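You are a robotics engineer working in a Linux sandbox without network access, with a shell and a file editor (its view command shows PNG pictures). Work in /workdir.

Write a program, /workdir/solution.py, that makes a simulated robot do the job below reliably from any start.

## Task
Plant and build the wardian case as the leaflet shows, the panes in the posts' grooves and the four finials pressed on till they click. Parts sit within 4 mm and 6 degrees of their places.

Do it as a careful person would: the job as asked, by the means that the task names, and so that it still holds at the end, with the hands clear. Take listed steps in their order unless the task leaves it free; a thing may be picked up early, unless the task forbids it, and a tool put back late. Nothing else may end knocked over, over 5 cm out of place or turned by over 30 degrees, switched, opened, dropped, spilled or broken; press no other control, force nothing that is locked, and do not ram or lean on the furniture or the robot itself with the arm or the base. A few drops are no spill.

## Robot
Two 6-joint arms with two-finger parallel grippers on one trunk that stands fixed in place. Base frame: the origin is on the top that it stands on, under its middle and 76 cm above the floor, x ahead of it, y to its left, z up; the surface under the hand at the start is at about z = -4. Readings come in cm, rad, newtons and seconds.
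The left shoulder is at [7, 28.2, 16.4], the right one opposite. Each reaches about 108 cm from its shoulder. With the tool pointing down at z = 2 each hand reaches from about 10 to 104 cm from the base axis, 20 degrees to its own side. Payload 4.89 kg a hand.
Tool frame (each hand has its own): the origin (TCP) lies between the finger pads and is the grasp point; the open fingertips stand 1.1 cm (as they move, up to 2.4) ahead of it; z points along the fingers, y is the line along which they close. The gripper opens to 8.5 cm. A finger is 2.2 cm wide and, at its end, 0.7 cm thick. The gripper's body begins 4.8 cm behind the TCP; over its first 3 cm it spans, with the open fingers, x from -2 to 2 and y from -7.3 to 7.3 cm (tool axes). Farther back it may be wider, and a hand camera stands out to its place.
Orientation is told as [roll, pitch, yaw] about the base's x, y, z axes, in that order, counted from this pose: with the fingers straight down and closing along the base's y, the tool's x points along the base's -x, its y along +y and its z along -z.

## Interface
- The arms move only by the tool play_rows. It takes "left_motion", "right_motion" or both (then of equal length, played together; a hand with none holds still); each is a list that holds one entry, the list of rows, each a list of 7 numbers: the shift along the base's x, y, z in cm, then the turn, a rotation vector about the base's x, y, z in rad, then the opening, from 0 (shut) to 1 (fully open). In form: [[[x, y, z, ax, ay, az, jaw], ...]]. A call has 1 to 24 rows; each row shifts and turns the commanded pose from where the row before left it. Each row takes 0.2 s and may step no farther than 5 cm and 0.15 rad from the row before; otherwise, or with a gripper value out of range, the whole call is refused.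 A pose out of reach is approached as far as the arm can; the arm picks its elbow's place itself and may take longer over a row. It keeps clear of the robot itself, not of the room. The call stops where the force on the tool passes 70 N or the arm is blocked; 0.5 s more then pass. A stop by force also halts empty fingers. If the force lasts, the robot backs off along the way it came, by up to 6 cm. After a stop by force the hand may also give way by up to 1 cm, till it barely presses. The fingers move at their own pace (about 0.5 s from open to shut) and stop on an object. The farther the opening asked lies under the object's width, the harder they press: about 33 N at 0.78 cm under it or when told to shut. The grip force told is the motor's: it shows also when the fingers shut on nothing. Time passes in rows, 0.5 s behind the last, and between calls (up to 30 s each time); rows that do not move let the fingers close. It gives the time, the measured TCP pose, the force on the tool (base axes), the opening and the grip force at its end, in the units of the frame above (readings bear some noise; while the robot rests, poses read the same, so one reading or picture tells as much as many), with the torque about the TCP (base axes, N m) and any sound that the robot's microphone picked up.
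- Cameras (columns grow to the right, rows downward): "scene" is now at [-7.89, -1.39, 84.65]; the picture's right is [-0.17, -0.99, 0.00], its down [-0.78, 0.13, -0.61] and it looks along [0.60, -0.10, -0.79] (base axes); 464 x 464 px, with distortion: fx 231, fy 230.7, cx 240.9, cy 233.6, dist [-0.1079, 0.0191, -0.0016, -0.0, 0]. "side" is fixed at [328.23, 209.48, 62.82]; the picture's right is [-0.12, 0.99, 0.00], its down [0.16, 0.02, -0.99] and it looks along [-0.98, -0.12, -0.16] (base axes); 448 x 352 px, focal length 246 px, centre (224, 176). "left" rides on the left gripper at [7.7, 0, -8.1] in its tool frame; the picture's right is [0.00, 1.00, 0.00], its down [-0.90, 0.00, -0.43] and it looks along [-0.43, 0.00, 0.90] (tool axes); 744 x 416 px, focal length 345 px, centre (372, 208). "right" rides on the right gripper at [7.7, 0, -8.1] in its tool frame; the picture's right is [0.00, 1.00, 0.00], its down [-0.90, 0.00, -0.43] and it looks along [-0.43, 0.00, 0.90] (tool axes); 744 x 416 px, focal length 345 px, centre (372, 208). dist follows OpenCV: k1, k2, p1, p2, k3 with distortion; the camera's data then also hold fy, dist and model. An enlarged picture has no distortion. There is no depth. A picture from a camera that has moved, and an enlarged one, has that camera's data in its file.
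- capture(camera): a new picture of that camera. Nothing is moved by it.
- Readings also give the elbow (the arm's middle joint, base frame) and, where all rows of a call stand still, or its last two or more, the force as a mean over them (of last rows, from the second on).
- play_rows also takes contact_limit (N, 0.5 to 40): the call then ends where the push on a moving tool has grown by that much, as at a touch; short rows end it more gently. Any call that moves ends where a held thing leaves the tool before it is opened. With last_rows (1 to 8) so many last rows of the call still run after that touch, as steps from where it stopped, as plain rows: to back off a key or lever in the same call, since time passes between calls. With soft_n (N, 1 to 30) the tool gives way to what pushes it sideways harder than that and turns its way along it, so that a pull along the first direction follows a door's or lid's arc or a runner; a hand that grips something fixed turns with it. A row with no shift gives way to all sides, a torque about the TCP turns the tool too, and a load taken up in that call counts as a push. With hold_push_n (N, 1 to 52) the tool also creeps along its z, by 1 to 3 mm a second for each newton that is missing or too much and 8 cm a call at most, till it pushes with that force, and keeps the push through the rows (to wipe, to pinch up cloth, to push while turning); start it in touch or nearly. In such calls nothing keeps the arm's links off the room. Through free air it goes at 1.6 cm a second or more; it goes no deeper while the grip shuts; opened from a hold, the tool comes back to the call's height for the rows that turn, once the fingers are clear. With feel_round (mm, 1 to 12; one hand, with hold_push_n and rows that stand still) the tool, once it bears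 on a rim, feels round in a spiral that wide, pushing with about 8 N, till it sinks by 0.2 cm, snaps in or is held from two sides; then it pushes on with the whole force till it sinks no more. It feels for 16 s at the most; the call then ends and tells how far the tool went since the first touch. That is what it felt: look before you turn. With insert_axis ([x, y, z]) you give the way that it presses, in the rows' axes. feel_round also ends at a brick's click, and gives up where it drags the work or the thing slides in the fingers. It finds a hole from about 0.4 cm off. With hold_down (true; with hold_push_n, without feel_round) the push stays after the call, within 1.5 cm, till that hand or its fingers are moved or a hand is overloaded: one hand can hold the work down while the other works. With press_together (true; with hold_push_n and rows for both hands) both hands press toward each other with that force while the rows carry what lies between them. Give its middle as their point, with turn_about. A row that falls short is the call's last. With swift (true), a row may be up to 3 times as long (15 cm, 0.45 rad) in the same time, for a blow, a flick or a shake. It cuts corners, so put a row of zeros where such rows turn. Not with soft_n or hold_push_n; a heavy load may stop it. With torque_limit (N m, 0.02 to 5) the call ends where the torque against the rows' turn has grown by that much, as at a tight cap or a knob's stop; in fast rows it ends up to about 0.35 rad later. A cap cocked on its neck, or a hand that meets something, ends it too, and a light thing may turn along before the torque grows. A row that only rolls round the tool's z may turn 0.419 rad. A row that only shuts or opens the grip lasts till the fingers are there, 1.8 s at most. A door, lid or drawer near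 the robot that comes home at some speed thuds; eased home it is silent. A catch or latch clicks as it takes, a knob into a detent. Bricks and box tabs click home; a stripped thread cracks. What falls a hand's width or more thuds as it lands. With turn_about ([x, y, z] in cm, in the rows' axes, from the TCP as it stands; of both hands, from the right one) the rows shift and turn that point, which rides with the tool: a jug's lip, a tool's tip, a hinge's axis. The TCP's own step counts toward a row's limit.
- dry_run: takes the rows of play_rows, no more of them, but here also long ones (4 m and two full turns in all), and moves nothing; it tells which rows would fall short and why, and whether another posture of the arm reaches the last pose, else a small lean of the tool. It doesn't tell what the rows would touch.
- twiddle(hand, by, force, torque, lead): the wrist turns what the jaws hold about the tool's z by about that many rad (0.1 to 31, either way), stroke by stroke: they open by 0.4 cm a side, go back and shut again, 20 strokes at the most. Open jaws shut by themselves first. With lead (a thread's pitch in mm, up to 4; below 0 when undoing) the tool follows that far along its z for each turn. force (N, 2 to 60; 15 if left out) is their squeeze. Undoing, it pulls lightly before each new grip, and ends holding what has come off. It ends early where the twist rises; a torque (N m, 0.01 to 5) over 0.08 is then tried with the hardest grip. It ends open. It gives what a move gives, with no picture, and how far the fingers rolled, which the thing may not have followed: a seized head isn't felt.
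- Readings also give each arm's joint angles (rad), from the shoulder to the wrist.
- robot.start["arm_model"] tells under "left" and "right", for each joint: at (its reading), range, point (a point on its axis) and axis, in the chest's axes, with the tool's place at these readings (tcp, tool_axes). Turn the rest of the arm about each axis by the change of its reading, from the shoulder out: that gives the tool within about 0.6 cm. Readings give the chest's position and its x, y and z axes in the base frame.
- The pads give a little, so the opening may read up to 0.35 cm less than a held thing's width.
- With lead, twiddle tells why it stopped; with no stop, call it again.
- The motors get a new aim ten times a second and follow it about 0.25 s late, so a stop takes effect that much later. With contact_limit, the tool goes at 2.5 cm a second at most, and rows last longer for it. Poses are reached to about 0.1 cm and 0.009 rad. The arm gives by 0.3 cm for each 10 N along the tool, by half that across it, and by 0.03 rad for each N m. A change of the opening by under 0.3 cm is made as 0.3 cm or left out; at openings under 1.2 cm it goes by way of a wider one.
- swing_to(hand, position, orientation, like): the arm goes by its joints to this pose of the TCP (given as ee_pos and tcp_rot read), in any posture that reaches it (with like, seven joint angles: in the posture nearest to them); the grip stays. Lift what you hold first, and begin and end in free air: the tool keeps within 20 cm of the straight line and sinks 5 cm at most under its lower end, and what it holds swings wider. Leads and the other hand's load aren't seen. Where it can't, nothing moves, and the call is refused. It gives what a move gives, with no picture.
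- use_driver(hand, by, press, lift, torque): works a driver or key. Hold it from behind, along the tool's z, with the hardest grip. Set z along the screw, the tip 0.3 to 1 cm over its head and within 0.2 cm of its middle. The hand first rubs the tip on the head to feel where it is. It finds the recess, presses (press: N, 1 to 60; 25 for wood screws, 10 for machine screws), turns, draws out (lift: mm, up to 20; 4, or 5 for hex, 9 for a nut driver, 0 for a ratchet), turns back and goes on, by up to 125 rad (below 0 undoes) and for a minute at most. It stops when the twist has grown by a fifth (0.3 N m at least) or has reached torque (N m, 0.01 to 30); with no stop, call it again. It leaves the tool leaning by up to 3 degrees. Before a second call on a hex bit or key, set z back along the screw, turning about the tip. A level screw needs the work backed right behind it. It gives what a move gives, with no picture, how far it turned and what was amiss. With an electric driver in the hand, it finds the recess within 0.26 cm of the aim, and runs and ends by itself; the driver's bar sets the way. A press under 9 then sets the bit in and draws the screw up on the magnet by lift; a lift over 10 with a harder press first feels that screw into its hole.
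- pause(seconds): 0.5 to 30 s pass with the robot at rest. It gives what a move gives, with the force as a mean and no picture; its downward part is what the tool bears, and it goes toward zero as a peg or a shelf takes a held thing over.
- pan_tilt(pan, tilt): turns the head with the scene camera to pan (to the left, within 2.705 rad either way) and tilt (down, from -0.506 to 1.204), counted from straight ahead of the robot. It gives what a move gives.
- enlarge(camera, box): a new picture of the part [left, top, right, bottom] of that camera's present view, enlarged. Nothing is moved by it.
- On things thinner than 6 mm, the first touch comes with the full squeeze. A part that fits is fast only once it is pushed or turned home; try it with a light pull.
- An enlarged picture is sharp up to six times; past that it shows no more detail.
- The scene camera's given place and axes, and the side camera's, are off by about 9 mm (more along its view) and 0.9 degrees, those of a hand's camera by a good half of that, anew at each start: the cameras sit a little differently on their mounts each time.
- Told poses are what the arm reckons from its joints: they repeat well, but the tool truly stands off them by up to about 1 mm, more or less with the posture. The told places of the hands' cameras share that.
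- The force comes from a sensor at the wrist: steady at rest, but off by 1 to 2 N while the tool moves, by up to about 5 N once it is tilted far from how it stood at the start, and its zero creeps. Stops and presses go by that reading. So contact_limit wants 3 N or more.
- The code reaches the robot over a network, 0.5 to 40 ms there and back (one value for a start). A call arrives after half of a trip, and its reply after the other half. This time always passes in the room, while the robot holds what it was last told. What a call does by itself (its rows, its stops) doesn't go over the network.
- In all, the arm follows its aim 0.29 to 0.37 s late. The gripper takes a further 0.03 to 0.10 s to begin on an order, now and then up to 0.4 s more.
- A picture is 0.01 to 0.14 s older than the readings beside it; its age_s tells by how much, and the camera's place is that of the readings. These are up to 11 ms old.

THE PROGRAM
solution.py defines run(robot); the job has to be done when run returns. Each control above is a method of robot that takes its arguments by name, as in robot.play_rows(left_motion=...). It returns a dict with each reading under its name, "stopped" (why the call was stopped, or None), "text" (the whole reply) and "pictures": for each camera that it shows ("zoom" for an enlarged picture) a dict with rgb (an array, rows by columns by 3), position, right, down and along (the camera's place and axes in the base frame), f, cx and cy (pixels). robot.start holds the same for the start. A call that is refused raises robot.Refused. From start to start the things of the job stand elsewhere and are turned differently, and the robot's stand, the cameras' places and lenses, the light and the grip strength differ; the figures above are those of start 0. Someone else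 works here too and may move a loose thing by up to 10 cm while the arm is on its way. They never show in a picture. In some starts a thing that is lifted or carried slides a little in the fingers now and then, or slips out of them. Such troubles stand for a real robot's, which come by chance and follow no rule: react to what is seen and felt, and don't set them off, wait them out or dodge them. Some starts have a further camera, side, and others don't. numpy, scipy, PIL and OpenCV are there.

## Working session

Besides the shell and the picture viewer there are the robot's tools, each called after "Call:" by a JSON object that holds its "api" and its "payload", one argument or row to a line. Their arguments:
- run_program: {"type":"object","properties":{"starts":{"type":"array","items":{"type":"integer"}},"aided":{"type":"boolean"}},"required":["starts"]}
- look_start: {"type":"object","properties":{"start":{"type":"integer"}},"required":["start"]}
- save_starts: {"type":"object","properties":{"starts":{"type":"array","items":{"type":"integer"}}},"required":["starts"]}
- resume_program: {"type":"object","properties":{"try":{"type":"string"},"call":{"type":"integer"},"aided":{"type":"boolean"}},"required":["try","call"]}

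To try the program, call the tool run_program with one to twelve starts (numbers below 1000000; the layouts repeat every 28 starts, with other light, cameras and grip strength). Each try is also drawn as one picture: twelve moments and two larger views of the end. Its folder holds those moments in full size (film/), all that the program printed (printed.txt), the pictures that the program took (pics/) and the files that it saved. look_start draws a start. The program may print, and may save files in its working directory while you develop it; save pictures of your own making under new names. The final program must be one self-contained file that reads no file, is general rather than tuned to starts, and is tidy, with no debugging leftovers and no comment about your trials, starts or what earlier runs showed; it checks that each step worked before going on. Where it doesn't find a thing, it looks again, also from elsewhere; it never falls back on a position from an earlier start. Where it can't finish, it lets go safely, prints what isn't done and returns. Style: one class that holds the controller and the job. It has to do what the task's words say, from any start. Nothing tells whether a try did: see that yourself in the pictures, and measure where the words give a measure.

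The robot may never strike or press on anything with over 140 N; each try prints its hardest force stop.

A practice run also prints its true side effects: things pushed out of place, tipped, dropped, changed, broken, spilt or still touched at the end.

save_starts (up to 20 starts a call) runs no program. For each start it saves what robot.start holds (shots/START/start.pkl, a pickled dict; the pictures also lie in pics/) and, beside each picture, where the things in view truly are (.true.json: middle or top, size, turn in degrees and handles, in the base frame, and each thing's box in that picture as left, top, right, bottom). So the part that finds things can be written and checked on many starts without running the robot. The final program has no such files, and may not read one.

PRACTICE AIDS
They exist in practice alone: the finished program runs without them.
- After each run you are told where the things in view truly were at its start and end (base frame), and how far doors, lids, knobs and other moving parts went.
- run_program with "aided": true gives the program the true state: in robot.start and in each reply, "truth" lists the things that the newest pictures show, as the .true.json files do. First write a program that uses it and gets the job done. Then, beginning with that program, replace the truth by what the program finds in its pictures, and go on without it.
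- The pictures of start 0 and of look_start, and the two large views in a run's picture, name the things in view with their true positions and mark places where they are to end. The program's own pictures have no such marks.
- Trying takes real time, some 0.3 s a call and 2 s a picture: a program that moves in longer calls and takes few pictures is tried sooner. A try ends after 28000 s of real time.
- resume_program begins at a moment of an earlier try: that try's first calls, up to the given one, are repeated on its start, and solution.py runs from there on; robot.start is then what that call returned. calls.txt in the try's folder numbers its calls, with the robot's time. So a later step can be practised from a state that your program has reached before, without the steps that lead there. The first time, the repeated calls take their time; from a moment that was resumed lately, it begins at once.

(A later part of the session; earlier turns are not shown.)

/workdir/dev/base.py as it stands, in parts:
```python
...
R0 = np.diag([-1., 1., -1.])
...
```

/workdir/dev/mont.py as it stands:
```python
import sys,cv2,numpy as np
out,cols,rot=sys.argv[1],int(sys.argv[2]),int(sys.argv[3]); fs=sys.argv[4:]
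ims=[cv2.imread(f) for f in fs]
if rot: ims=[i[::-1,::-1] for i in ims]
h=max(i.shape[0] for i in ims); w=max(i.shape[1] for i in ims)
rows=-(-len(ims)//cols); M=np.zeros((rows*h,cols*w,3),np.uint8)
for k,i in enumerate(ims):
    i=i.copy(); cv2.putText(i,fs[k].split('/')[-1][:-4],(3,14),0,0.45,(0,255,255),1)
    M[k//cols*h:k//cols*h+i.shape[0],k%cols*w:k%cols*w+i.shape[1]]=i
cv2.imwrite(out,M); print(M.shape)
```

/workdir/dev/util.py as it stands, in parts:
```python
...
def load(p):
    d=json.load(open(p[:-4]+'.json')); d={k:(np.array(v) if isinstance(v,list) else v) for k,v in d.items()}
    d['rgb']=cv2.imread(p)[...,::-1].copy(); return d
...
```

Call:
{"api": "run_program", "payload": {
  "starts": [0,8,20,19,3,11],
  "aided": true
}}

```text
start 0: the program ran to its end; ended at 45 s after 33 calls; force stops 0; side effects: none; picture: runs/007_start0/film.png
truly, at the start (base frame, cm): potted nerve plant middle [20.4, 3.9, -1.0], turned 92.0 degrees; potted fern middle [19.2, 11.3, -2.5], turned 94.0 degrees; potted peperomia middle [42.2, 15.9, -0.9], turned 42.0 degrees; corner post middle [97.0, 9.0, 3.1], turned 180.0 degrees; corner post middle [90.8, 9.0, 3.1], turned 180.0 degrees; corner post middle [84.6, 9.0, 3.1], turned 180.0 degrees; corner post middle [78.4, 9.0, 3.1], turned 180.0 degrees; short glass pane middle [80.3, -7.3, 1.4], turned 180.0 degrees; short glass pane middle [80.3, 0.7, 1.4], turned 180.0 degrees; top frame middle [62.5, -12.6, -1.2], turned 180.0 degrees; glazed roof middle [33.5, -4.1, 0.4], turned -76.0 degrees; brass finial middle [52.0, -9.7, -2.1], turned 81.0 degrees; brass finial middle [61.1, 15.0, -3.2], turned -31.0 degrees; brass finial middle [55.1, 16.6, -3.2], turned -123.0 degrees; wardian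 case leaflet middle [58.1, -45.3, 9.3], turned -176.0 degrees; wardian case board middle [62.5, -2.8, -2.5], turned 180.0 degrees
truly, at the end (base frame, cm): potted nerve plant middle [20.4, 3.9, -1.0], turned 92.0 degrees; potted fern middle [19.2, 11.3, -2.5], turned 94.0 degrees; potted peperomia middle [42.2, 15.9, -0.9], turned 42.0 degrees; corner post middle [97.0, 9.0, 3.1], turned 180.0 degrees; corner post middle [90.8, 9.0, 3.1], turned 180.0 degrees; corner post middle [84.6, 9.0, 3.1], turned 180.0 degrees; corner post middle [78.4, 9.0, 3.1], turned 180.0 degrees; long glass pane middle [94.3, -7.3, 1.4], turned 180.0 degrees; long glass pane middle [94.3, 0.7, 1.4], turned 180.0 degrees; short glass pane middle [80.3, -7.3, 1.4], turned 180.0 degrees; short glass pane middle [80.3, 0.7, 1.4], turned 180.0 degrees; top frame middle [62.5, -12.6, -1.2], turned 180.0 degrees; glazed roof middle [33.5, -4.1, 0.4], turned -76.0 degrees; brass finial middle [61.1, 15.0, -3.2], turned -31.0 degrees; brass finial middle [55.1, 16.6, -3.2], turned -123.0 degrees; wardian case leaflet middle [58.1, -45.3, 9.3], turned -176.0 degrees
parked [42.25, -29.67, 4.45] [9.79, -41.4, 58.7] [-0.03, 0.091, 0.0, 2.3, 2.201, 1.569, -1.401] None
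time_s: 45.0
left_ee_pos: [74.18, 0.24, 20.84]
left_tcp_rot: [0.0, -0.152, 0.0]
left_ft_force: [-0.5, 0.1, 0.2]
left_moment: [-0.01, -0.09, 0.0]
left_grip_width: 8.53
left_grip_force: 0.0
left_joint angles: [0.4, 0.689, 0.0, 1.031, 1.859, 1.628, 0.394]
left_elbow: [30.59, 30.9, 49.2]
right_ee_pos: [42.24, -29.71, 4.43]
right_tcp_rot: [0.187, 0.031, 1.373]
right_ft_force: [-0.3, 0.3, 0.1]
right_moment: [-0.07, -0.02, 0.0]
right_grip_width: 8.53
right_grip_force: 0.1
right_joint angles: [-0.031, 0.091, 0.0, 2.3, 2.203, 1.571, -1.401]
right_elbow: [9.8, -41.4, 58.69]
left joints allow a turn about the tool's z of: [3.316, -2.618]
chest position: [-0.0, -0.01, 16.4]
chest axes: [[1.0, 0.0, 0.0], [0.0, 1.0, 0.0], [0.0, 0.0, 1.0]]
head pan, tilt: [-0.169, 0.918]

start 8: the program ran to its end; ended at 46 s after 33 calls; force stops 0; side effects: none; picture: runs/007_start8/film.png
truly, at the start (base frame, cm): potted nerve plant middle [60.9, 21.4, -1.0], turned 178.0 degrees; potted fern middle [19.7, 11.4, -2.5], turned 90.0 degrees; potted peperomia middle [53.2, 21.1, -0.9], turned -158.0 degrees; corner post middle [97.0, 14.0, 3.1], turned 180.0 degrees; corner post middle [90.8, 14.0, 3.1], turned 180.0 degrees; corner post middle [84.6, 14.0, 3.1], turned 180.0 degrees; corner post middle [78.4, 14.0, 3.1], turned 180.0 degrees; long glass pane middle [94.3, -2.3, 1.4], turned 180.0 degrees; long glass pane middle [94.3, 5.7, 1.4], turned 180.0 degrees; short glass pane middle [80.3, -2.3, 1.4], turned 180.0 degrees; short glass pane middle [80.3, 5.7, 1.4], turned 180.0 degrees; top frame middle [62.5, -7.6, -1.2], turned 180.0 degrees; glazed roof middle [34.0, 4.2, 0.4], turned 180.0 degrees; brass finial middle [35.6, 18.0, -2.1], turned 78.0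 degrees; brass finial middle [72.3, -9.1, -2.1], turned 81.0 degrees; brass finial middle [44.9, -4.6, -2.1], turned -9.0 degrees
truly, at the end (base frame, cm): potted nerve plant middle [60.9, 21.4, -1.0], turned 178.0 degrees; potted fern middle [19.7, 11.4, -2.5], turned 90.0 degrees; potted peperomia middle [53.2, 21.1, -0.9], turned -158.0 degrees; corner post middle [97.0, 14.0, 3.1], turned 180.0 degrees; corner post middle [90.8, 14.0, 3.1], turned 180.0 degrees; corner post middle [84.6, 14.0, 3.1], turned 180.0 degrees; corner post middle [78.4, 14.0, 3.1], turned 180.0 degrees; long glass pane middle [94.3, -2.3, 1.4], turned 180.0 degrees; long glass pane middle [94.3, 5.7, 1.4], turned 180.0 degrees; short glass pane middle [80.3, -2.3, 1.4], turned 180.0 degrees; short glass pane middle [80.3, 5.7, 1.4], turned 180.0 degrees; top frame middle [62.5, -7.6, -1.2], turned 180.0 degrees; glazed roof middle [34.0, 4.2, 0.4], turned 180.0 degrees; brass finial middle [72.3, -9.1, -2.1], turned 81.0 degrees; case plinth middle [62.5, 8.2, -1.6], turned 180.0 degrees; wardian case leaflet middle [64.4, -43.3, 9.3], turned 177.0 degrees
parked [42.27, -29.65, 4.47] [9.9, -41.39, 58.69] [-0.028, 0.091, 0.0, 2.297, 2.197, 1.573, -1.4] None
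time_s: 46.3
left_ee_pos: [74.21, 5.19, 20.84]
left_tcp_rot: [0.005, -0.157, 0.002]
left_ft_force: [0.5, 0.3, 1.3]
left_moment: [-0.06, 0.09, 0.02]
left_grip_width: 8.5
left_grip_force: 0.0
left_joint angles: [0.339, 0.62, 0.0, 1.148, 1.916, 1.628, 0.337]
left_elbow: [29.09, 33.09, 51.02]
right_ee_pos: [42.27, -29.67, 4.45]
right_tcp_rot: [0.189, 0.033, 1.374]
right_ft_force: [-0.2, 0.0, 0.1]
right_moment: [0.0, -0.02, 0.01]
right_grip_width: 8.5
right_grip_force: 0.1
right_joint angles: [-0.028, 0.091, 0.0, 2.297, 2.197, 1.573, -1.4]
right_elbow: [9.9, -41.39, 58.69]
left joints allow a turn about the tool's z of: [3.316, -2.618]
chest position: [-0.0, -0.0, 16.4]
chest axes: [[1.0, 0.0, 0.0], [0.0, 1.0, 0.0], [0.0, 0.0, 1.0]]
head pan, tilt: [-0.099, 0.883]

start 20: the program ran to its end; ended at 44 s after 33 calls; force stops 0; side effects: none; picture: runs/007_start20/film.png
truly, at the start (base frame, cm): potted nerve plant middle [29.2, 6.2, 0.2], turned 164.0 degrees; potted fern middle [48.7, 2.7, 0.6], turned 117.0 degrees; potted peperomia middle [31.8, 21.1, -0.9], turned -160.0 degrees; corner post middle [102.0, 14.0, 3.1], turned 180.0 degrees; corner post middle [95.8, 14.0, 3.1], turned 180.0 degrees; corner post middle [89.6, 14.0, 3.1], turned 180.0 degrees; corner post middle [83.4, 14.0, 3.1], turned 180.0 degrees; long glass pane middle [99.3, 5.7, 1.4], turned 180.0 degrees; short glass pane middle [85.3, -2.3, 1.4], turned 180.0 degrees; short glass pane middle [85.3, 5.7, 1.4], turned 180.0 degrees; top frame middle [67.5, -7.6, -1.2], turned 180.0 degrees; glazed roof middle [39.0, 4.2, 0.4], turned 180.0 degrees; brass finial middle [79.8, -8.0, -2.1], turned 59.0 degrees; brass finial middle [77.2, -16.9, -3.2], turned 1.0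 degrees; brass finial middle [57.6, 21.9, -3.2], turned 81.0 degrees; wardian case leaflet middle [66.3, -41.5, 9.3], turned -171.0 degrees
truly, at the end (base frame, cm): potted nerve plant middle [29.2, 6.2, 0.2], turned 164.0 degrees; potted fern middle [48.7, 2.7, 0.6], turned 117.0 degrees; potted peperomia middle [31.8, 21.1, -0.9], turned -160.0 degrees; corner post middle [102.0, 14.0, 3.1], turned 180.0 degrees; corner post middle [95.8, 14.0, 3.1], turned 180.0 degrees; corner post middle [89.6, 14.0, 3.1], turned 180.0 degrees; corner post middle [83.4, 14.0, 3.1], turned 180.0 degrees; long glass pane middle [99.3, -2.3, 1.4], turned 180.0 degrees; long glass pane middle [99.3, 5.7, 1.4], turned 180.0 degrees; short glass pane middle [85.3, -2.3, 1.4], turned 180.0 degrees; short glass pane middle [85.3, 5.7, 1.4], turned 180.0 degrees; top frame middle [67.5, -7.6, -1.2], turned 180.0 degrees; glazed roof middle [39.0, 4.2, 0.4], turned 180.0 degrees; brass finial middle [79.8, -8.0, -2.1], turned 59.0 degrees; brass finial middle [77.2, -16.9, -3.2], turned 1.0 degrees; case plinth middle [67.5, 8.2, -1.6], turned 180.0 degrees
parked [42.21, -29.63, 4.51] [9.79, -41.4, 58.71] [-0.031, 0.089, 0.0, 2.299, 2.196, 1.567, -1.401] None
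time_s: 44.0
left_ee_pos: [79.13, 5.22, 20.85]
left_tcp_rot: [-0.002, -0.155, 0.005]
left_ft_force: [-0.4, -0.4, 0.6]
left_moment: [0.06, -0.05, 0.01]
left_grip_width: 8.53
left_grip_force: 0.1
left_joint angles: [0.316, 0.738, 0.0, 0.949, 1.834, 1.618, 0.318]
left_elbow: [33.01, 32.5, 47.89]
right_ee_pos: [42.23, -29.71, 4.46]
right_tcp_rot: [0.19, 0.028, 1.372]
right_ft_force: [-0.4, 0.3, 0.6]
right_moment: [-0.04, -0.09, 0.01]
right_grip_width: 8.53
right_grip_force: 0.0
right_joint angles: [-0.033, 0.089, 0.0, 2.299, 2.196, 1.567, -1.403]
right_elbow: [9.79, -41.4, 58.71]
left joints allow a turn about the tool's z of: [3.316, -2.618]
chest position: [0.01, -0.0, 16.4]
chest axes: [[1.0, 0.0, 0.0], [0.0, 1.0, 0.0], [0.0, 0.0, 1.0]]
head pan, tilt: [0.033, 0.963]

start 19: the program ran to its end; ended at 44 s after 33 calls; force stops 0; side effects: none; picture: runs/007_start19/film.png
truly, at the start (base frame, cm): potted nerve plant middle [33.6, 17.2, 0.2], turned -164.0 degrees; potted fern middle [31.9, 11.7, 0.6], turned -65.0 degrees; potted peperomia middle [40.4, 21.5, -0.9], turned 6.0 degrees; corner post middle [97.0, 14.0, 3.1], turned 180.0 degrees; corner post middle [90.8, 14.0, 3.1], turned 180.0 degrees; corner post middle [84.6, 14.0, 3.1], turned 180.0 degrees; corner post middle [78.4, 14.0, 3.1], turned 180.0 degrees; long glass pane middle [94.3, -2.3, 1.4], turned 180.0 degrees; long glass pane middle [94.3, 5.7, 1.4], turned 180.0 degrees; short glass pane middle [80.3, -2.3, 1.4], turned 180.0 degrees; short glass pane middle [80.3, 5.7, 1.4], turned 180.0 degrees; top frame middle [62.5, -7.6, -1.2], turned 180.0 degrees; glazed roof middle [34.5, 0.5, 0.4], turned 46.0 degrees; brass finial middle [80.9, 22.3, -3.2], turned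 50.0 degrees; brass finial middle [62.8, 17.7, -2.1], turned 29.0 degrees; brass finial middle [47.3, -4.5, -2.1], turned 2.0 degrees
truly, at the end (base frame, cm): potted nerve plant middle [33.6, 17.2, 0.2], turned -164.0 degrees; potted fern middle [31.9, 11.7, 0.6], turned -65.0 degrees; potted peperomia middle [40.4, 21.5, -0.9], turned 6.0 degrees; corner post middle [97.0, 14.0, 3.1], turned 180.0 degrees; corner post middle [90.8, 14.0, 3.1], turned 180.0 degrees; corner post middle [84.6, 14.0, 3.1], turned 180.0 degrees; corner post middle [78.4, 14.0, 3.1], turned 180.0 degrees; long glass pane middle [94.3, -2.3, 1.4], turned 180.0 degrees; long glass pane middle [94.3, 5.7, 1.4], turned 180.0 degrees; short glass pane middle [80.3, -2.3, 1.4], turned 180.0 degrees; short glass pane middle [80.3, 5.7, 1.4], turned 180.0 degrees; top frame middle [62.5, -7.6, -1.2], turned 180.0 degrees; glazed roof middle [34.5, 0.5, 0.4], turned 46.0 degrees; brass finial middle [80.9, 22.3, -3.2], turned 50.0 degrees; brass finial middle [62.8, 17.7, -2.1], turned 29.0 degrees; case plinth middle [62.5, 8.2, -1.6], turned 180.0 degrees
parked [42.22, -29.73, 4.47] [9.79, -41.41, 58.7] [-0.031, 0.087, 0.0, 2.302, 2.203, 1.571, -1.398] None
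time_s: 44.3
left_ee_pos: [74.06, 5.17, 20.85]
left_tcp_rot: [0.0, -0.161, -0.002]
left_ft_force: [0.1, 0.1, -0.8]
left_moment: [-0.01, -0.03, 0.01]
left_grip_width: 8.53
left_grip_force: 0.0
left_joint angles: [0.339, 0.614, 0.0, 1.161, 1.927, 1.625, 0.333]
left_elbow: [28.9, 33.2, 51.1]
right_ee_pos: [42.23, -29.69, 4.47]
right_tcp_rot: [0.185, 0.033, 1.368]
right_ft_force: [-0.1, -0.3, -0.1]
right_moment: [0.04, -0.02, 0.01]
right_grip_width: 8.53
right_grip_force: 0.0
right_joint angles: [-0.03, 0.089, 0.0, 2.302, 2.203, 1.571, -1.396]
right_elbow: [9.79, -41.41, 58.7]
left joints allow a turn about the tool's z of: [3.316, -2.618]
chest position: [-0.01, 0.02, 16.4]
chest axes: [[1.0, 0.0, 0.0], [0.0, 1.0, 0.0], [0.0, 0.0, 1.0]]
head pan, tilt: [0.157, 0.906]

start 3: the program ran to its end; ended at 46 s after 33 calls; force stops 0; side effects: none; picture: runs/007_start3/film.png
truly, at the start (base frame, cm): potted nerve plant middle [38.2, -11.5, 0.2], turned -99.0 degrees; potted fern middle [49.7, 1.5, 0.6], turned 80.0 degrees; potted peperomia middle [19.3, 8.5, -0.9], turned -153.0 degrees; corner post middle [97.0, 9.0, 3.1], turned 180.0 degrees; corner post middle [90.8, 9.0, 3.1], turned 180.0 degrees; corner post middle [84.6, 9.0, 3.1], turned 180.0 degrees; corner post middle [78.4, 9.0, 3.1], turned 180.0 degrees; long glass pane middle [94.3, 0.7, 1.4], turned 180.0 degrees; short glass pane middle [80.3, -7.3, 1.4], turned 180.0 degrees; short glass pane middle [80.3, 0.7, 1.4], turned 180.0 degrees; top frame middle [62.5, -12.6, -1.2], turned 180.0 degrees; glazed roof middle [40.2, -1.1, 0.4], turned -109.0 degrees; brass finial middle [52.8, -14.1, -2.0], turned 110.0 degrees; brass finial middle [51.6, 12.4, -2.0], turned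 63.0 degrees; brass finial middle [54.8, 15.8, -3.2], turned -124.0 degrees; brass finial middle [36.9, 15.7, -3.3], turned 50.0 degrees
truly, at the end (base frame, cm): potted nerve plant middle [38.2, -11.5, 0.2], turned -99.0 degrees; potted fern middle [49.7, 1.5, 0.6], turned 80.0 degrees; potted peperomia middle [19.3, 8.5, -0.9], turned -153.0 degrees; corner post middle [97.0, 9.0, 3.1], turned 180.0 degrees; corner post middle [90.8, 9.0, 3.1], turned 180.0 degrees; corner post middle [84.6, 9.0, 3.1], turned 180.0 degrees; corner post middle [78.4, 9.0, 3.1], turned 180.0 degrees; long glass pane middle [94.3, -7.3, 1.4], turned 180.0 degrees; long glass pane middle [94.3, 0.7, 1.4], turned 180.0 degrees; short glass pane middle [80.3, -7.3, 1.4], turned 180.0 degrees; short glass pane middle [80.3, 0.7, 1.4], turned 180.0 degrees; top frame middle [62.5, -12.6, -1.2], turned 180.0 degrees; glazed roof middle [40.2, -1.1, 0.4], turned -109.0 degrees; brass finial middle [51.6, 12.4, -2.0], turned 63.0 degrees; brass finial middle [54.8, 15.8, -3.2], turned -124.0 degrees; case plinth middle [62.5, 3.2, -1.6], turned 180.0 degrees
parked [42.18, -29.65, 4.42] [9.81, -41.38, 58.71] [-0.03, 0.089, 0.0, 2.3, 2.201, 1.569, -1.4] None
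time_s: 46.1
left_ee_pos: [74.15, 0.29, 20.87]
left_tcp_rot: [0.002, -0.161, 0.002]
left_ft_force: [-0.1, -0.4, -0.3]
left_moment: [0.04, -0.01, 0.01]
left_grip_width: 8.52
left_grip_force: 0.1
left_joint angles: [0.4, 0.684, 0.0, 1.042, 1.873, 1.634, 0.396]
left_elbow: [30.51, 30.91, 49.4]
right_ee_pos: [42.22, -29.65, 4.42]
right_tcp_rot: [0.187, 0.032, 1.375]
right_ft_force: [0.6, -0.9, 0.3]
right_moment: [0.17, 0.1, -0.01]
right_grip_width: 8.52
right_grip_force: 0.2
right_joint angles: [-0.03, 0.091, 0.0, 2.3, 2.201, 1.571, -1.401]
right_elbow: [9.87, -41.4, 58.7]
left joints allow a turn about the tool's z of: [3.316, -2.618]
chest position: [-0.02, 0.0, 16.37]
chest axes: [[1.0, 0.0, 0.0], [0.0, 1.0, 0.0], [0.0, 0.0, 1.0]]
head pan, tilt: [-0.068, 0.871]

start 11: the program ran to its end; ended at 46 s after 33 calls; force stops 0; side effects: none; picture: runs/007_start11/film.png
truly, at the start (base frame, cm): potted nerve plant middle [50.7, 16.3, -1.0], turned -6.0 degrees; potted fern middle [46.1, -14.4, 0.6], turned 64.0 degrees; potted peperomia middle [45.8, 4.5, 0.3], turned 101.0 degrees; corner post middle [97.0, 9.0, 3.1], turned 180.0 degrees; corner post middle [90.8, 9.0, 3.1], turned 180.0 degrees; corner post middle [84.6, 9.0, 3.1], turned 180.0 degrees; corner post middle [78.4, 9.0, 3.1], turned 180.0 degrees; long glass pane middle [94.3, -7.3, 1.4], turned 180.0 degrees; long glass pane middle [94.3, 0.7, 1.4], turned 180.0 degrees; short glass pane middle [80.3, -7.3, 1.4], turned 180.0 degrees; short glass pane middle [80.3, 0.7, 1.4], turned 180.0 degrees; top frame middle [62.5, -12.6, -1.2], turned 180.0 degrees; glazed roof middle [34.0, -3.7, 0.4], turned 49.0 degrees; brass finial middle [46.1, 17.4, -3.2], turned -86.0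 degrees; brass finial middle [40.8, 16.2, -3.2], turned -72.0 degrees; brass finial middle [22.0, 7.1, -3.3], turned -123.0 degrees
truly, at the end (base frame, cm): potted nerve plant middle [50.7, 16.3, -1.0], turned -6.0 degrees; potted fern middle [46.1, -14.4, 0.6], turned 64.0 degrees; potted peperomia middle [45.8, 4.5, 0.3], turned 101.0 degrees; corner post middle [97.0, 9.0, 3.1], turned 180.0 degrees; corner post middle [90.8, 9.0, 3.1], turned 180.0 degrees; corner post middle [84.6, 9.0, 3.1], turned 180.0 degrees; corner post middle [78.4, 9.0, 3.1], turned 180.0 degrees; long glass pane middle [94.3, -7.3, 1.4], turned 180.0 degrees; long glass pane middle [94.3, 0.7, 1.4], turned 180.0 degrees; short glass pane middle [80.3, -7.3, 1.4], turned 180.0 degrees; short glass pane middle [80.3, 0.7, 1.4], turned 180.0 degrees; top frame middle [62.5, -12.6, -1.2], turned 180.0 degrees; glazed roof middle [34.0, -3.7, 0.4], turned 49.0 degrees; brass finial middle [46.1, 17.4, -3.2], turned -86.0 degrees; brass finial middle [40.8, 16.2, -3.2], turned -72.0 degrees; brass finial middle [22.0, 7.1, -3.3], turned -123.0 degrees
parked [42.21, -29.71, 4.45] [9.8, -41.42, 58.7] [-0.03, 0.089, 0.0, 2.3, 2.199, 1.573, -1.4] None
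time_s: 46.4
left_ee_pos: [74.22, 0.24, 20.83]
left_tcp_rot: [0.0, -0.159, -0.002]
left_ft_force: [-0.1, 0.4, 0.1]
left_moment: [-0.05, 0.01, -0.05]
left_grip_width: 8.52
left_grip_force: 0.2
left_joint angles: [0.4, 0.686, 0.0, 1.038, 1.871, 1.634, 0.394]
left_elbow: [30.49, 30.89, 49.31]
right_ee_pos: [42.21, -29.7, 4.45]
right_tcp_rot: [0.187, 0.035, 1.374]
right_ft_force: [0.5, -0.5, -0.3]
right_moment: [0.08, 0.09, -0.02]
right_grip_width: 8.52
right_grip_force: 0.1
right_joint angles: [-0.03, 0.089, 0.0, 2.3, 2.199, 1.573, -1.4]
right_elbow: [9.8, -41.42, 58.7]
left joints allow a turn about the tool's z of: [3.316, -2.618]
chest position: [0.01, 0.01, 16.4]
chest axes: [[1.0, 0.0, 0.0], [0.0, 1.0, 0.0], [0.0, 0.0, 1.0]]
head pan, tilt: [0.113, 0.944]
```

```bash
cd /workdir/runs; ls 007_start0 007_start0/pics | grep -v json | tr '\n' ' '; python3 ../dev/mont.py /tmp/a.png 3 1 $(for s in 0 8 20 19 3 11; do ls 007_start$s/pics/*zoom.png | head -1; done); python3 -c "
import cv2;i=cv2.imread('/tmp/a.png');cv2.imwrite('/tmp/a.png',cv2.resize(i,None,fx=.8,fy=.8,interpolation=cv2.INTER_AREA))"; python3 ../dev/mont.py /tmp/b.png 2 1 $(for s in 8 20 19 3 11; do ls 007_start$s/pics/*left.png | sed -n '2p;4p'; done)
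```

```text
007_start0: calls.txt film film.png log.pkl pics printed.txt solution.py  007_start0/pics: 000_left.png 000_right.png 000_scene.png 000_side.png 007_zoom.png 010_left.png 013_left.png 015_left.png 017_zoom.png 020_zoom.png 022_zoom.png 025_zoom.png 027_zoom.png 029_zoom.png 032_zoom.png 035_left.png 038_left.png 040_left.png (832, 2232, 3)
(2080, 1488, 3)
```

View /tmp/a.png

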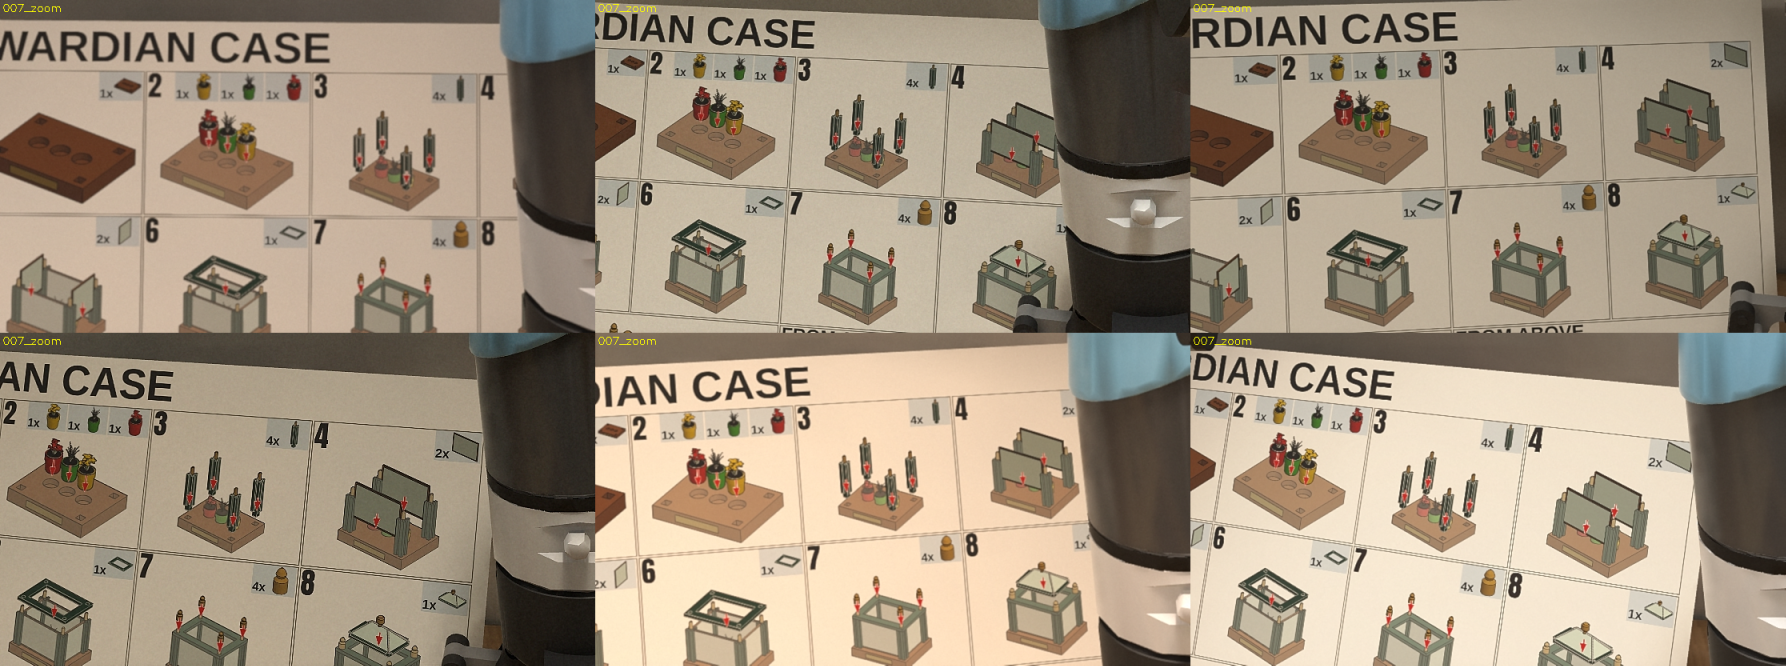

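View /tmp/b.png

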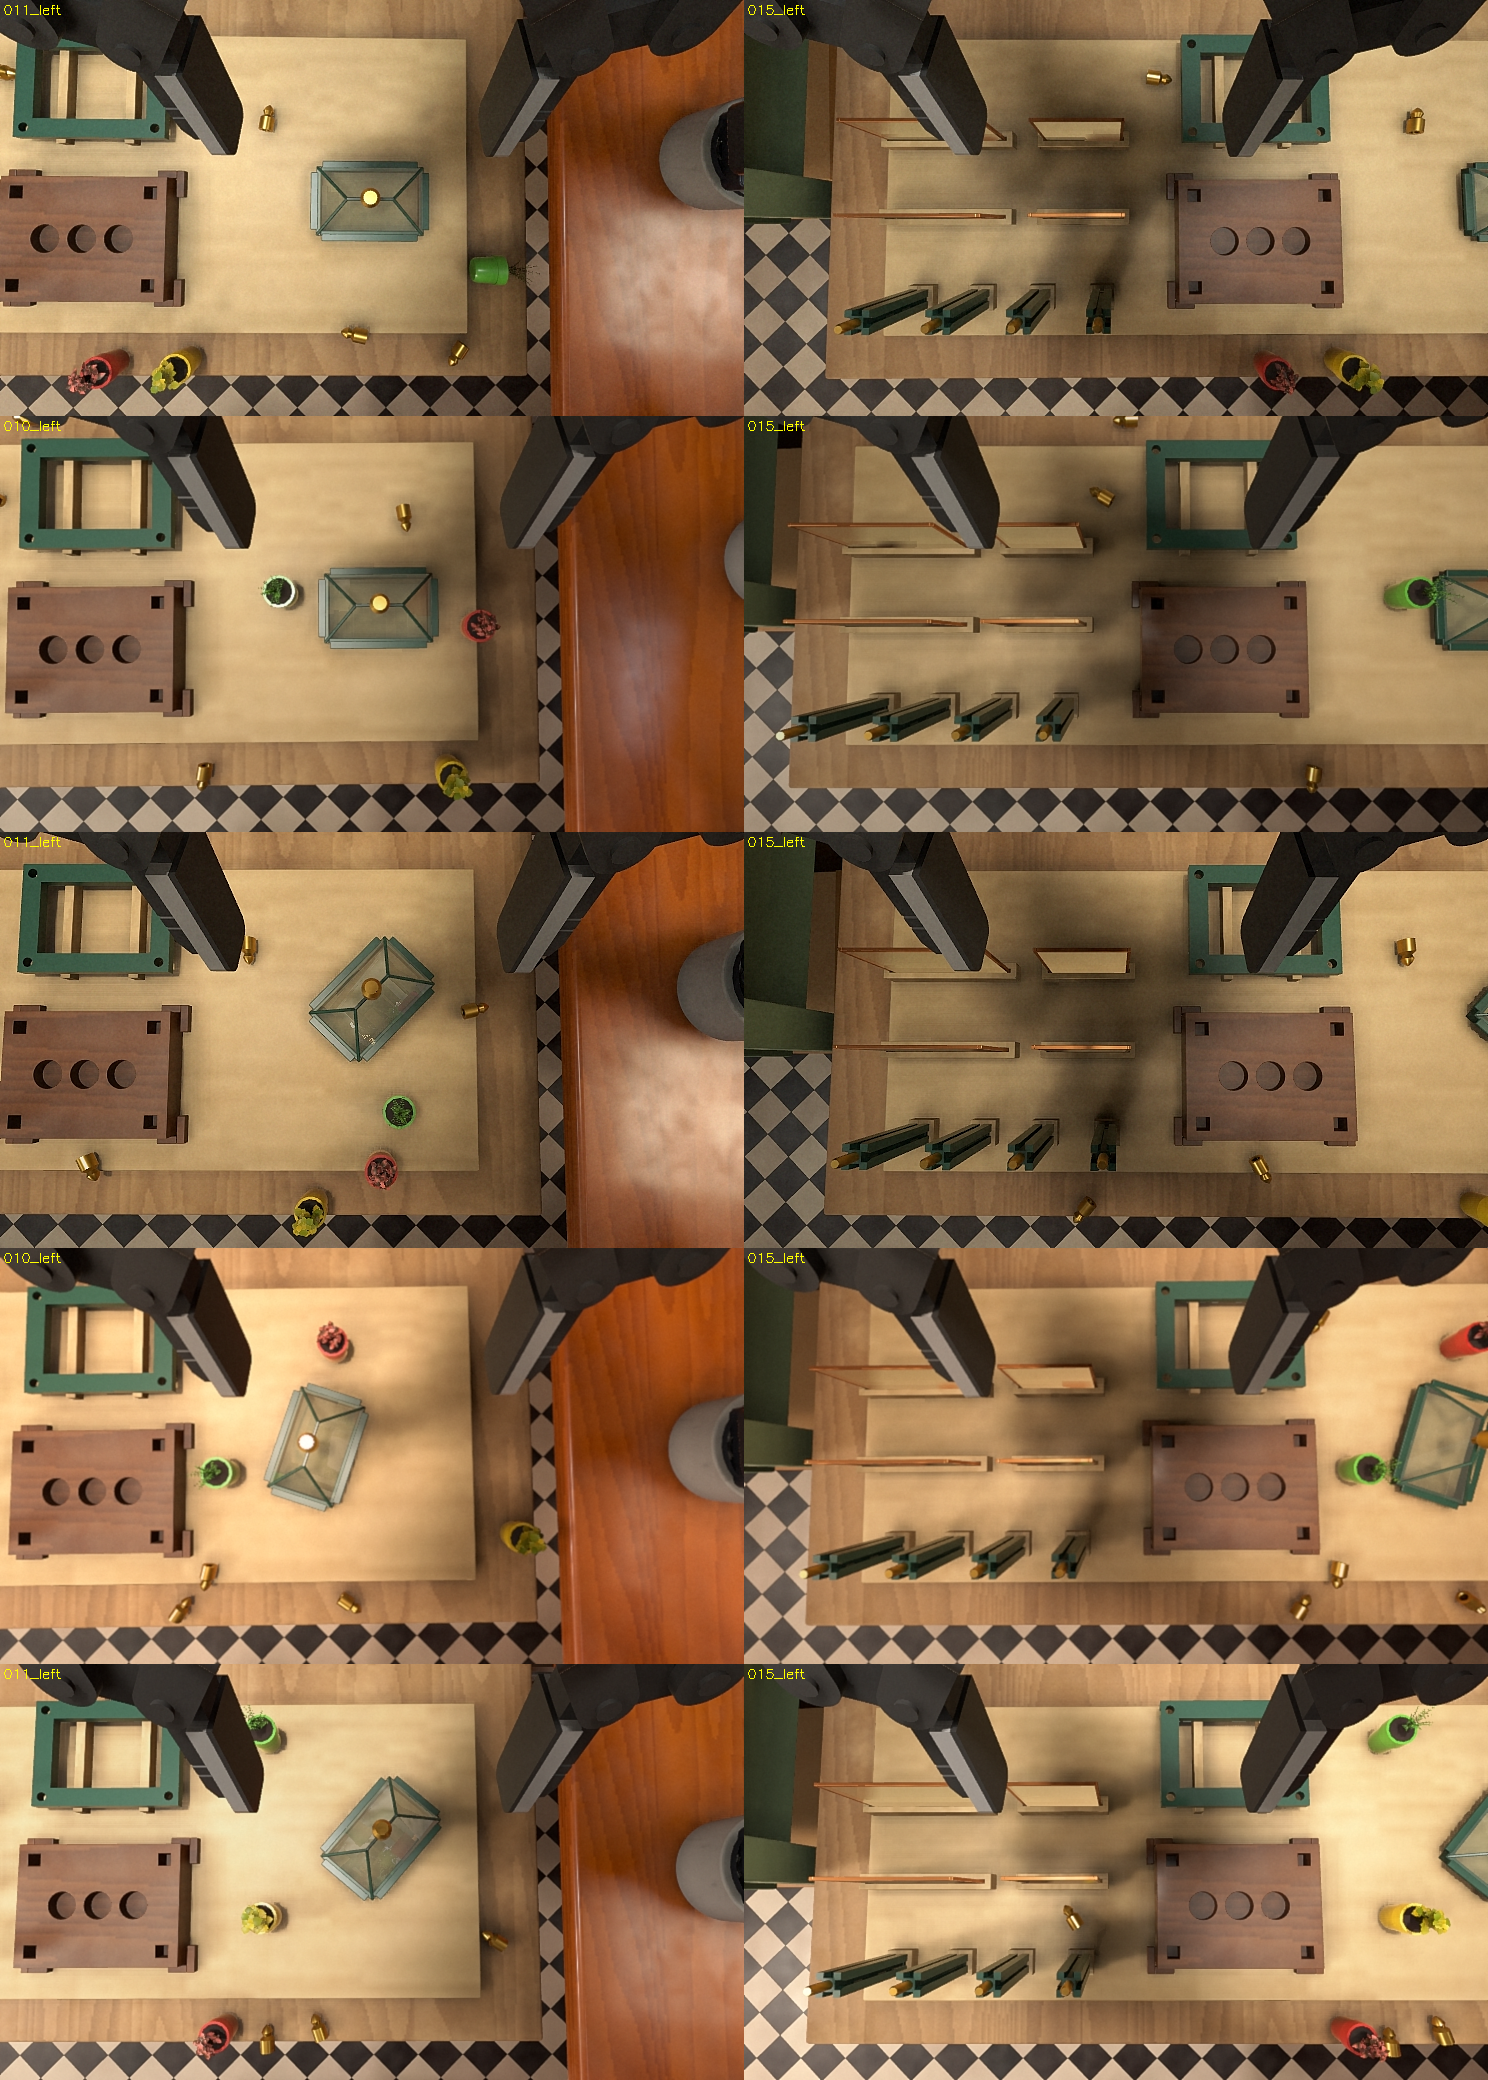

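```bash
cd /workdir
cd dev; cat > vis.py <<'E'
import numpy as np, cv2, pickle, glob
from scipy.spatial.transform import Rotation as Rot
from scipy.optimize import least_squares
from scipy.ndimage import map_coordinates
def rv(w): return Rot.from_rotvec(w).as_matrix()
class View:
    def __init__(s,pic,eye=np.zeros(6)):
        s.rgb=pic['rgb']; s.f=pic['f']; s.c=np.array([pic['cx'],pic['cy']])-0.5
        U,_,V=np.linalg.svd(np.array([pic['right'],pic['down'],pic['along']]).T)
        s.R0=U@V; s.p0=np.array(pic['position'],float); s.set(eye)
        s.log=np.log(cv2.GaussianBlur(s.rgb.astype(np.float32),(0,0),0.9)+12)
    def set(s,eye):
        s.R=s.R0@rv(eye[3:]); s.p=s.p0+s.R0@eye[:3]
    def proj(s,X):
        Y=(X-s.p)@s.R; return s.f*Y[...,:2]/Y[...,2:]+s.c
    def ray(s,uv):
        uv=np.asarray(uv,float); d=np.concatenate([(uv-s.c)/s.f,np.ones(uv.shape[:-1]+(1,))],-1)@s.R.T
        return d
    def onz(s,uv,z):
        d=s.ray(uv); return s.p+d*((z-s.p[2])/d[...,2:])
def sample(img,uv):
    m=uv.reshape(uv.shape[0],-1,2).astype(np.float32)
    o=cv2.remap(img,m[...,0],m[...,1],cv2.INTER_LINEAR,borderMode=cv2.BORDER_REPLICATE)
    return o.reshape(uv.shape[:-1]+img.shape[2:])
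def seg(a,b,step=0.2,trim=0.1):
    a,b=np.array(a,float),np.array(b,float); L=np.linalg.norm(b-a); t=(b-a)/L
    k=np.linspace(trim,L-trim,max(2,int(L/step))); return np.c_[a+k[:,None]*t,np.tile(t,(len(k),1))]
def rect(cx,cy,hx,hy,z=0,step=0.2,trim=0.15):
    c=[(cx+hx,cy+hy,z),(cx-hx,cy+hy,z),(cx-hx,cy-hy,z),(cx+hx,cy-hy,z)]
    return np.vstack([seg(c[i],c[(i+1)%4],step,trim) for i in range(4)])
def circ(cx,cy,r,z=0,n=40):
    a=np.arange(n)*2*np.pi/n; return np.c_[cx+r*np.cos(a),cy+r*np.sin(a),0*a+z,-np.sin(a),np.cos(a),0*a]
def place(M,p,R): return np.c_[M[:,:3]@R.T+p,M[:,3:]@R.T]
def pn(v,E):
    p=v.proj(E[:,:3]); t=v.proj(E[:,:3]+0.01*E[:,3:])-p; t/=np.linalg.norm(t,axis=1)[:,None]+1e-9
    return p,np.c_[t[:,1],-t[:,0]]
def find_edges(v,E,rad):
    p,n=pn(v,E); k=np.arange(-rad-1,rad+1.01,0.5); t=np.c_[-n[:,1],n[:,0]]
    prof=sum(sample(v.log,p[:,None]+k[None,:,None]*n[:,None]+o*t[:,None]) for o in(-1.5,0,1.5))/3
    g=np.linalg.norm(prof[:,2:]-prof[:,:-2],axis=2); k=k[1:-1]
    pk=(g[:,1:-1]>=g[:,:-2])&(g[:,1:-1]>g[:,2:])
    sc=np.where(pk,np.sqrt(g[:,1:-1])*np.exp(-0.5*(k[1:-1]/(0.7*rad))**2),0); i=sc.argmax(1)+1; r=np.arange(len(p))
    a,b,c=g[r,i-1],g[r,i],g[r,i+1]; d=k[i]+0.25*(a-c)/np.minimum(a-2*b+c,-1e-9)
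    h,w=v.rgb.shape[:2]
    ok=(sc.max(1)>0)&(b>0.03)&(p>3).all(1)&(p<[w-4,h-4]).all(1)
    return p+d[:,None]*n,n,ok
def coarse(v,E,rad):
    p,n=pn(v,E); gx=cv2.Sobel(v.log,-1,1,0)/8; gy=cv2.Sobel(v.log,-1,0,1)/8
    G=[cv2.GaussianBlur(np.minimum(np.linalg.norm(gx*np.cos(a)+gy*np.sin(a),axis=2),0.12),(0,0),1.5) for a in np.arange(4)*np.pi/4]
    G=np.array([np.pad(G[i]-0.7*G[(i+2)%4],200) for i in range(4)]); b=np.round(np.arctan2(n[:,1],n[:,0])/(np.pi/4)).astype(int)%4
    m=p.mean(0); best=(-1e9,)
    for sc in (0.95,0.975,1,1.025,1.05):
      for an in (-0.02,0,0.02):
        q=np.round((p-m)@np.array([[1,an],[-an,1]])*sc+m).astype(int)+200; S=0
        for (x,y),k in zip(q,b):
            if rad<x<G.shape[2]-rad-1 and rad<y<G.shape[1]-rad-1: S=S+G[k,y-rad:y+rad+1,x-rad:x+rad+1]
        y,x=np.unravel_index(S.argmax(),S.shape)
        if S.max()>best[0]: best=(S.max(),q-200+[x-rad,y-rad])
    return best[1].astype(float),n
def loadrun(d):
    L=pickle.load(open(d+'/log.pkl','rb'))
    fs=[f for f in sorted(glob.glob(d+'/pics/*.png')) if not f.split('/')[-1].startswith('000')]
    assert len(fs)==len(L),(len(fs),len(L))
    for l,f in zip(L,fs): l['pic']['rgb']=cv2.imread(f)[...,::-1].copy(); l['file']=f
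    return L
E
cat > cal1.py <<'E'
from vis import *
import sys
np.set_printoptions(precision=3,suppress=True,linewidth=200)
def plinth(d):
    sx,sy,sh,wr,wx=d
    return np.vstack([rect(0,0,8.2,6.2,0,0.4)]+[rect(a*sx,b*sy,sh,sh,0,0.15) for a in(1,-1) for b in(1,-1)]+[circ(a*wx,0,wr) for a in(-1,0,1)])
D=np.array([6.6,4.6,0.66,1.44,3.7])
def calib(L,P,dims=False,show=None):
    vs=[View(l['pic']) for l in L if l['tag']=='cal']; obs=[]
    M=plinth(D); E=place(M,P,np.eye(3))
    for v in vs:
        q,n=coarse(v,E,45)
        def res(e,q,n,ok):
            v.set(e); return np.r_[((v.proj(E[:,:3])-q)*n).sum(1)[ok],e[:3]/0.5,e[3:]/0.02]
        e=least_squares(res,np.zeros(6),args=(q,n,slice(None)),x_scale=[1,1,1,.02,.02,.02]).x
        for rad in (6,4,3,2):
            v.set(e); q,n,ok=find_edges(v,E,rad)
            r=least_squares(res,e,args=(q,n,ok),loss='cauchy',f_scale=0.7,x_scale=[1,1,1,.02,.02,.02]); e=r.x
        obs.append((q,n,ok))
        if show is not None:
            v.set(e); im=cv2.resize(v.rgb[...,::-1],None,fx=1,fy=1).copy()
            for a,o in zip(q,ok): cv2.circle(im,tuple(np.round(a).astype(int)),1,(0,255,0) if o else (0,0,255),-1)
            show.append(im)
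    def res(x,split=False):
        Mx=M
        if dims:
            Mx=M+sum((plinth(D+1e-4*np.eye(5)[i])-M)/1e-4*x[10+i] for i in range(5))
        E=place(Mx,x[6:9],rv([0,0,x[9]])); out=[]
        for v,(q,n,ok) in zip(vs,obs):
            v.set(x[:6]); r=((v.proj(E[:,:3])-q)*n).sum(1)[ok]
            out.append(np.r_[np.linalg.lstsq(n[ok],r,rcond=None)[0]*24/v.f,np.median(abs(r))] if split else r)
        return out if split else np.concatenate(out)
    x=least_squares(res,np.r_[np.zeros(6),P,0,np.zeros(5 if dims else 0)],loss='soft_l1',x_scale='jac').x
    return x,np.array(res(x,True))
if __name__=='__main__':
  for s in (0,8,20,19,3,11):
    L=loadrun(f'../runs/007_start{s}')
    P=np.array([62.5+5*(s==20),3.2+5*(s in(8,19,20)),-0.4]); show=[]
    x,r=calib(L,P,True,show)
    print(s,'eye',x[:3],np.degrees(x[3:6]),'dP',x[6:9]-P,np.degrees(x[9]).round(2),'dims',D+x[10:]); print(r.T)
    if s==0: cv2.imwrite('/tmp/a.png',np.vstack([np.hstack(show[:2]),np.hstack(show[4:6])]))
E
time python3 cal1.py
```

```text
0 eye [ 0.27  -0.076  0.772] [ 0.095  0.303 -0.383] dP [-0.101  0.122 -0.1  ] 0.39 dims [6.614 4.612 0.621 1.403 3.627]
[[ 0.04  -0.036 -0.006 -0.008  0.006  0.001  0.016]
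 [ 0.046 -0.008 -0.01   0.015 -0.033  0.01  -0.012]
 [ 0.938  0.649  0.45   0.475  0.438  0.442  0.427]]
8 eye [-0.2    0.47  -0.637] [ 0.378 -0.895 -0.058] dP [ 0.108  0.048 -0.039] -0.19 dims [6.612 4.61  0.639 1.41  3.624]
[[-0.001 -0.    -0.004 -0.007 -0.003  0.01   0.005]
 [ 0.006 -0.011  0.002 -0.002 -0.001 -0.001  0.005]
 [ 0.295  0.302  0.382  0.353  0.263  0.237  0.284]]
20 eye [ 0.176 -0.122 -0.22 ] [ 0.794  0.015 -0.14 ] dP [ 0.018 -0.041  0.008] 0.31 dims [6.613 4.612 0.636 1.408 3.625]
[[ 0.007  0.005  0.013  0.002 -0.023  0.002 -0.001]
 [-0.003  0.014 -0.01   0.007 -0.013 -0.01   0.016]
 [ 0.305  0.343  0.313  0.313  0.384  0.348  0.514]]
19 eye [-0.131 -0.085  0.234] [-0.565  0.204 -0.404] dP [0.066 0.06  0.005] 0.29 dims [6.617 4.61  0.644 1.414 3.631]
[[ 0.011 -0.013 -0.007  0.004 -0.001 -0.003  0.008]
 [-0.003 -0.     0.006  0.005 -0.007  0.017 -0.013]
 [ 0.279  0.347  0.32   0.363  0.295  0.264  0.322]]
3 eye [-0.249  0.043 -0.705] [-0.127  0.34   0.01 ] dP [ 0.06   0.042 -0.063] 0.54 dims [6.615 4.61  0.624 1.404 3.63 ]
[[-0.016  0.011  0.019 -0.001 -0.004 -0.003 -0.005]
 [-0.01   0.009 -0.004  0.002  0.004 -0.001  0.006]
 [ 0.358  0.348  0.361  0.414  0.244  0.334  0.366]]
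11 eye [ 0.317  0.057 -0.723] [-0.356  0.022  0.125] dP [ 0.15  -0.003 -0.047] -0.08 dims [6.615 4.61  0.633 1.408 3.625]
[[ 0.007  0.001  0.001 -0.008 -0.008  0.009 -0.001]
 [-0.004  0.001  0.004 -0.005 -0.004 -0.002  0.007]
 [ 0.34   0.276  0.388  0.391  0.25   0.298  0.327]]
real	0m13.156s
user	0m15.508s
sys	0m0.873s
```

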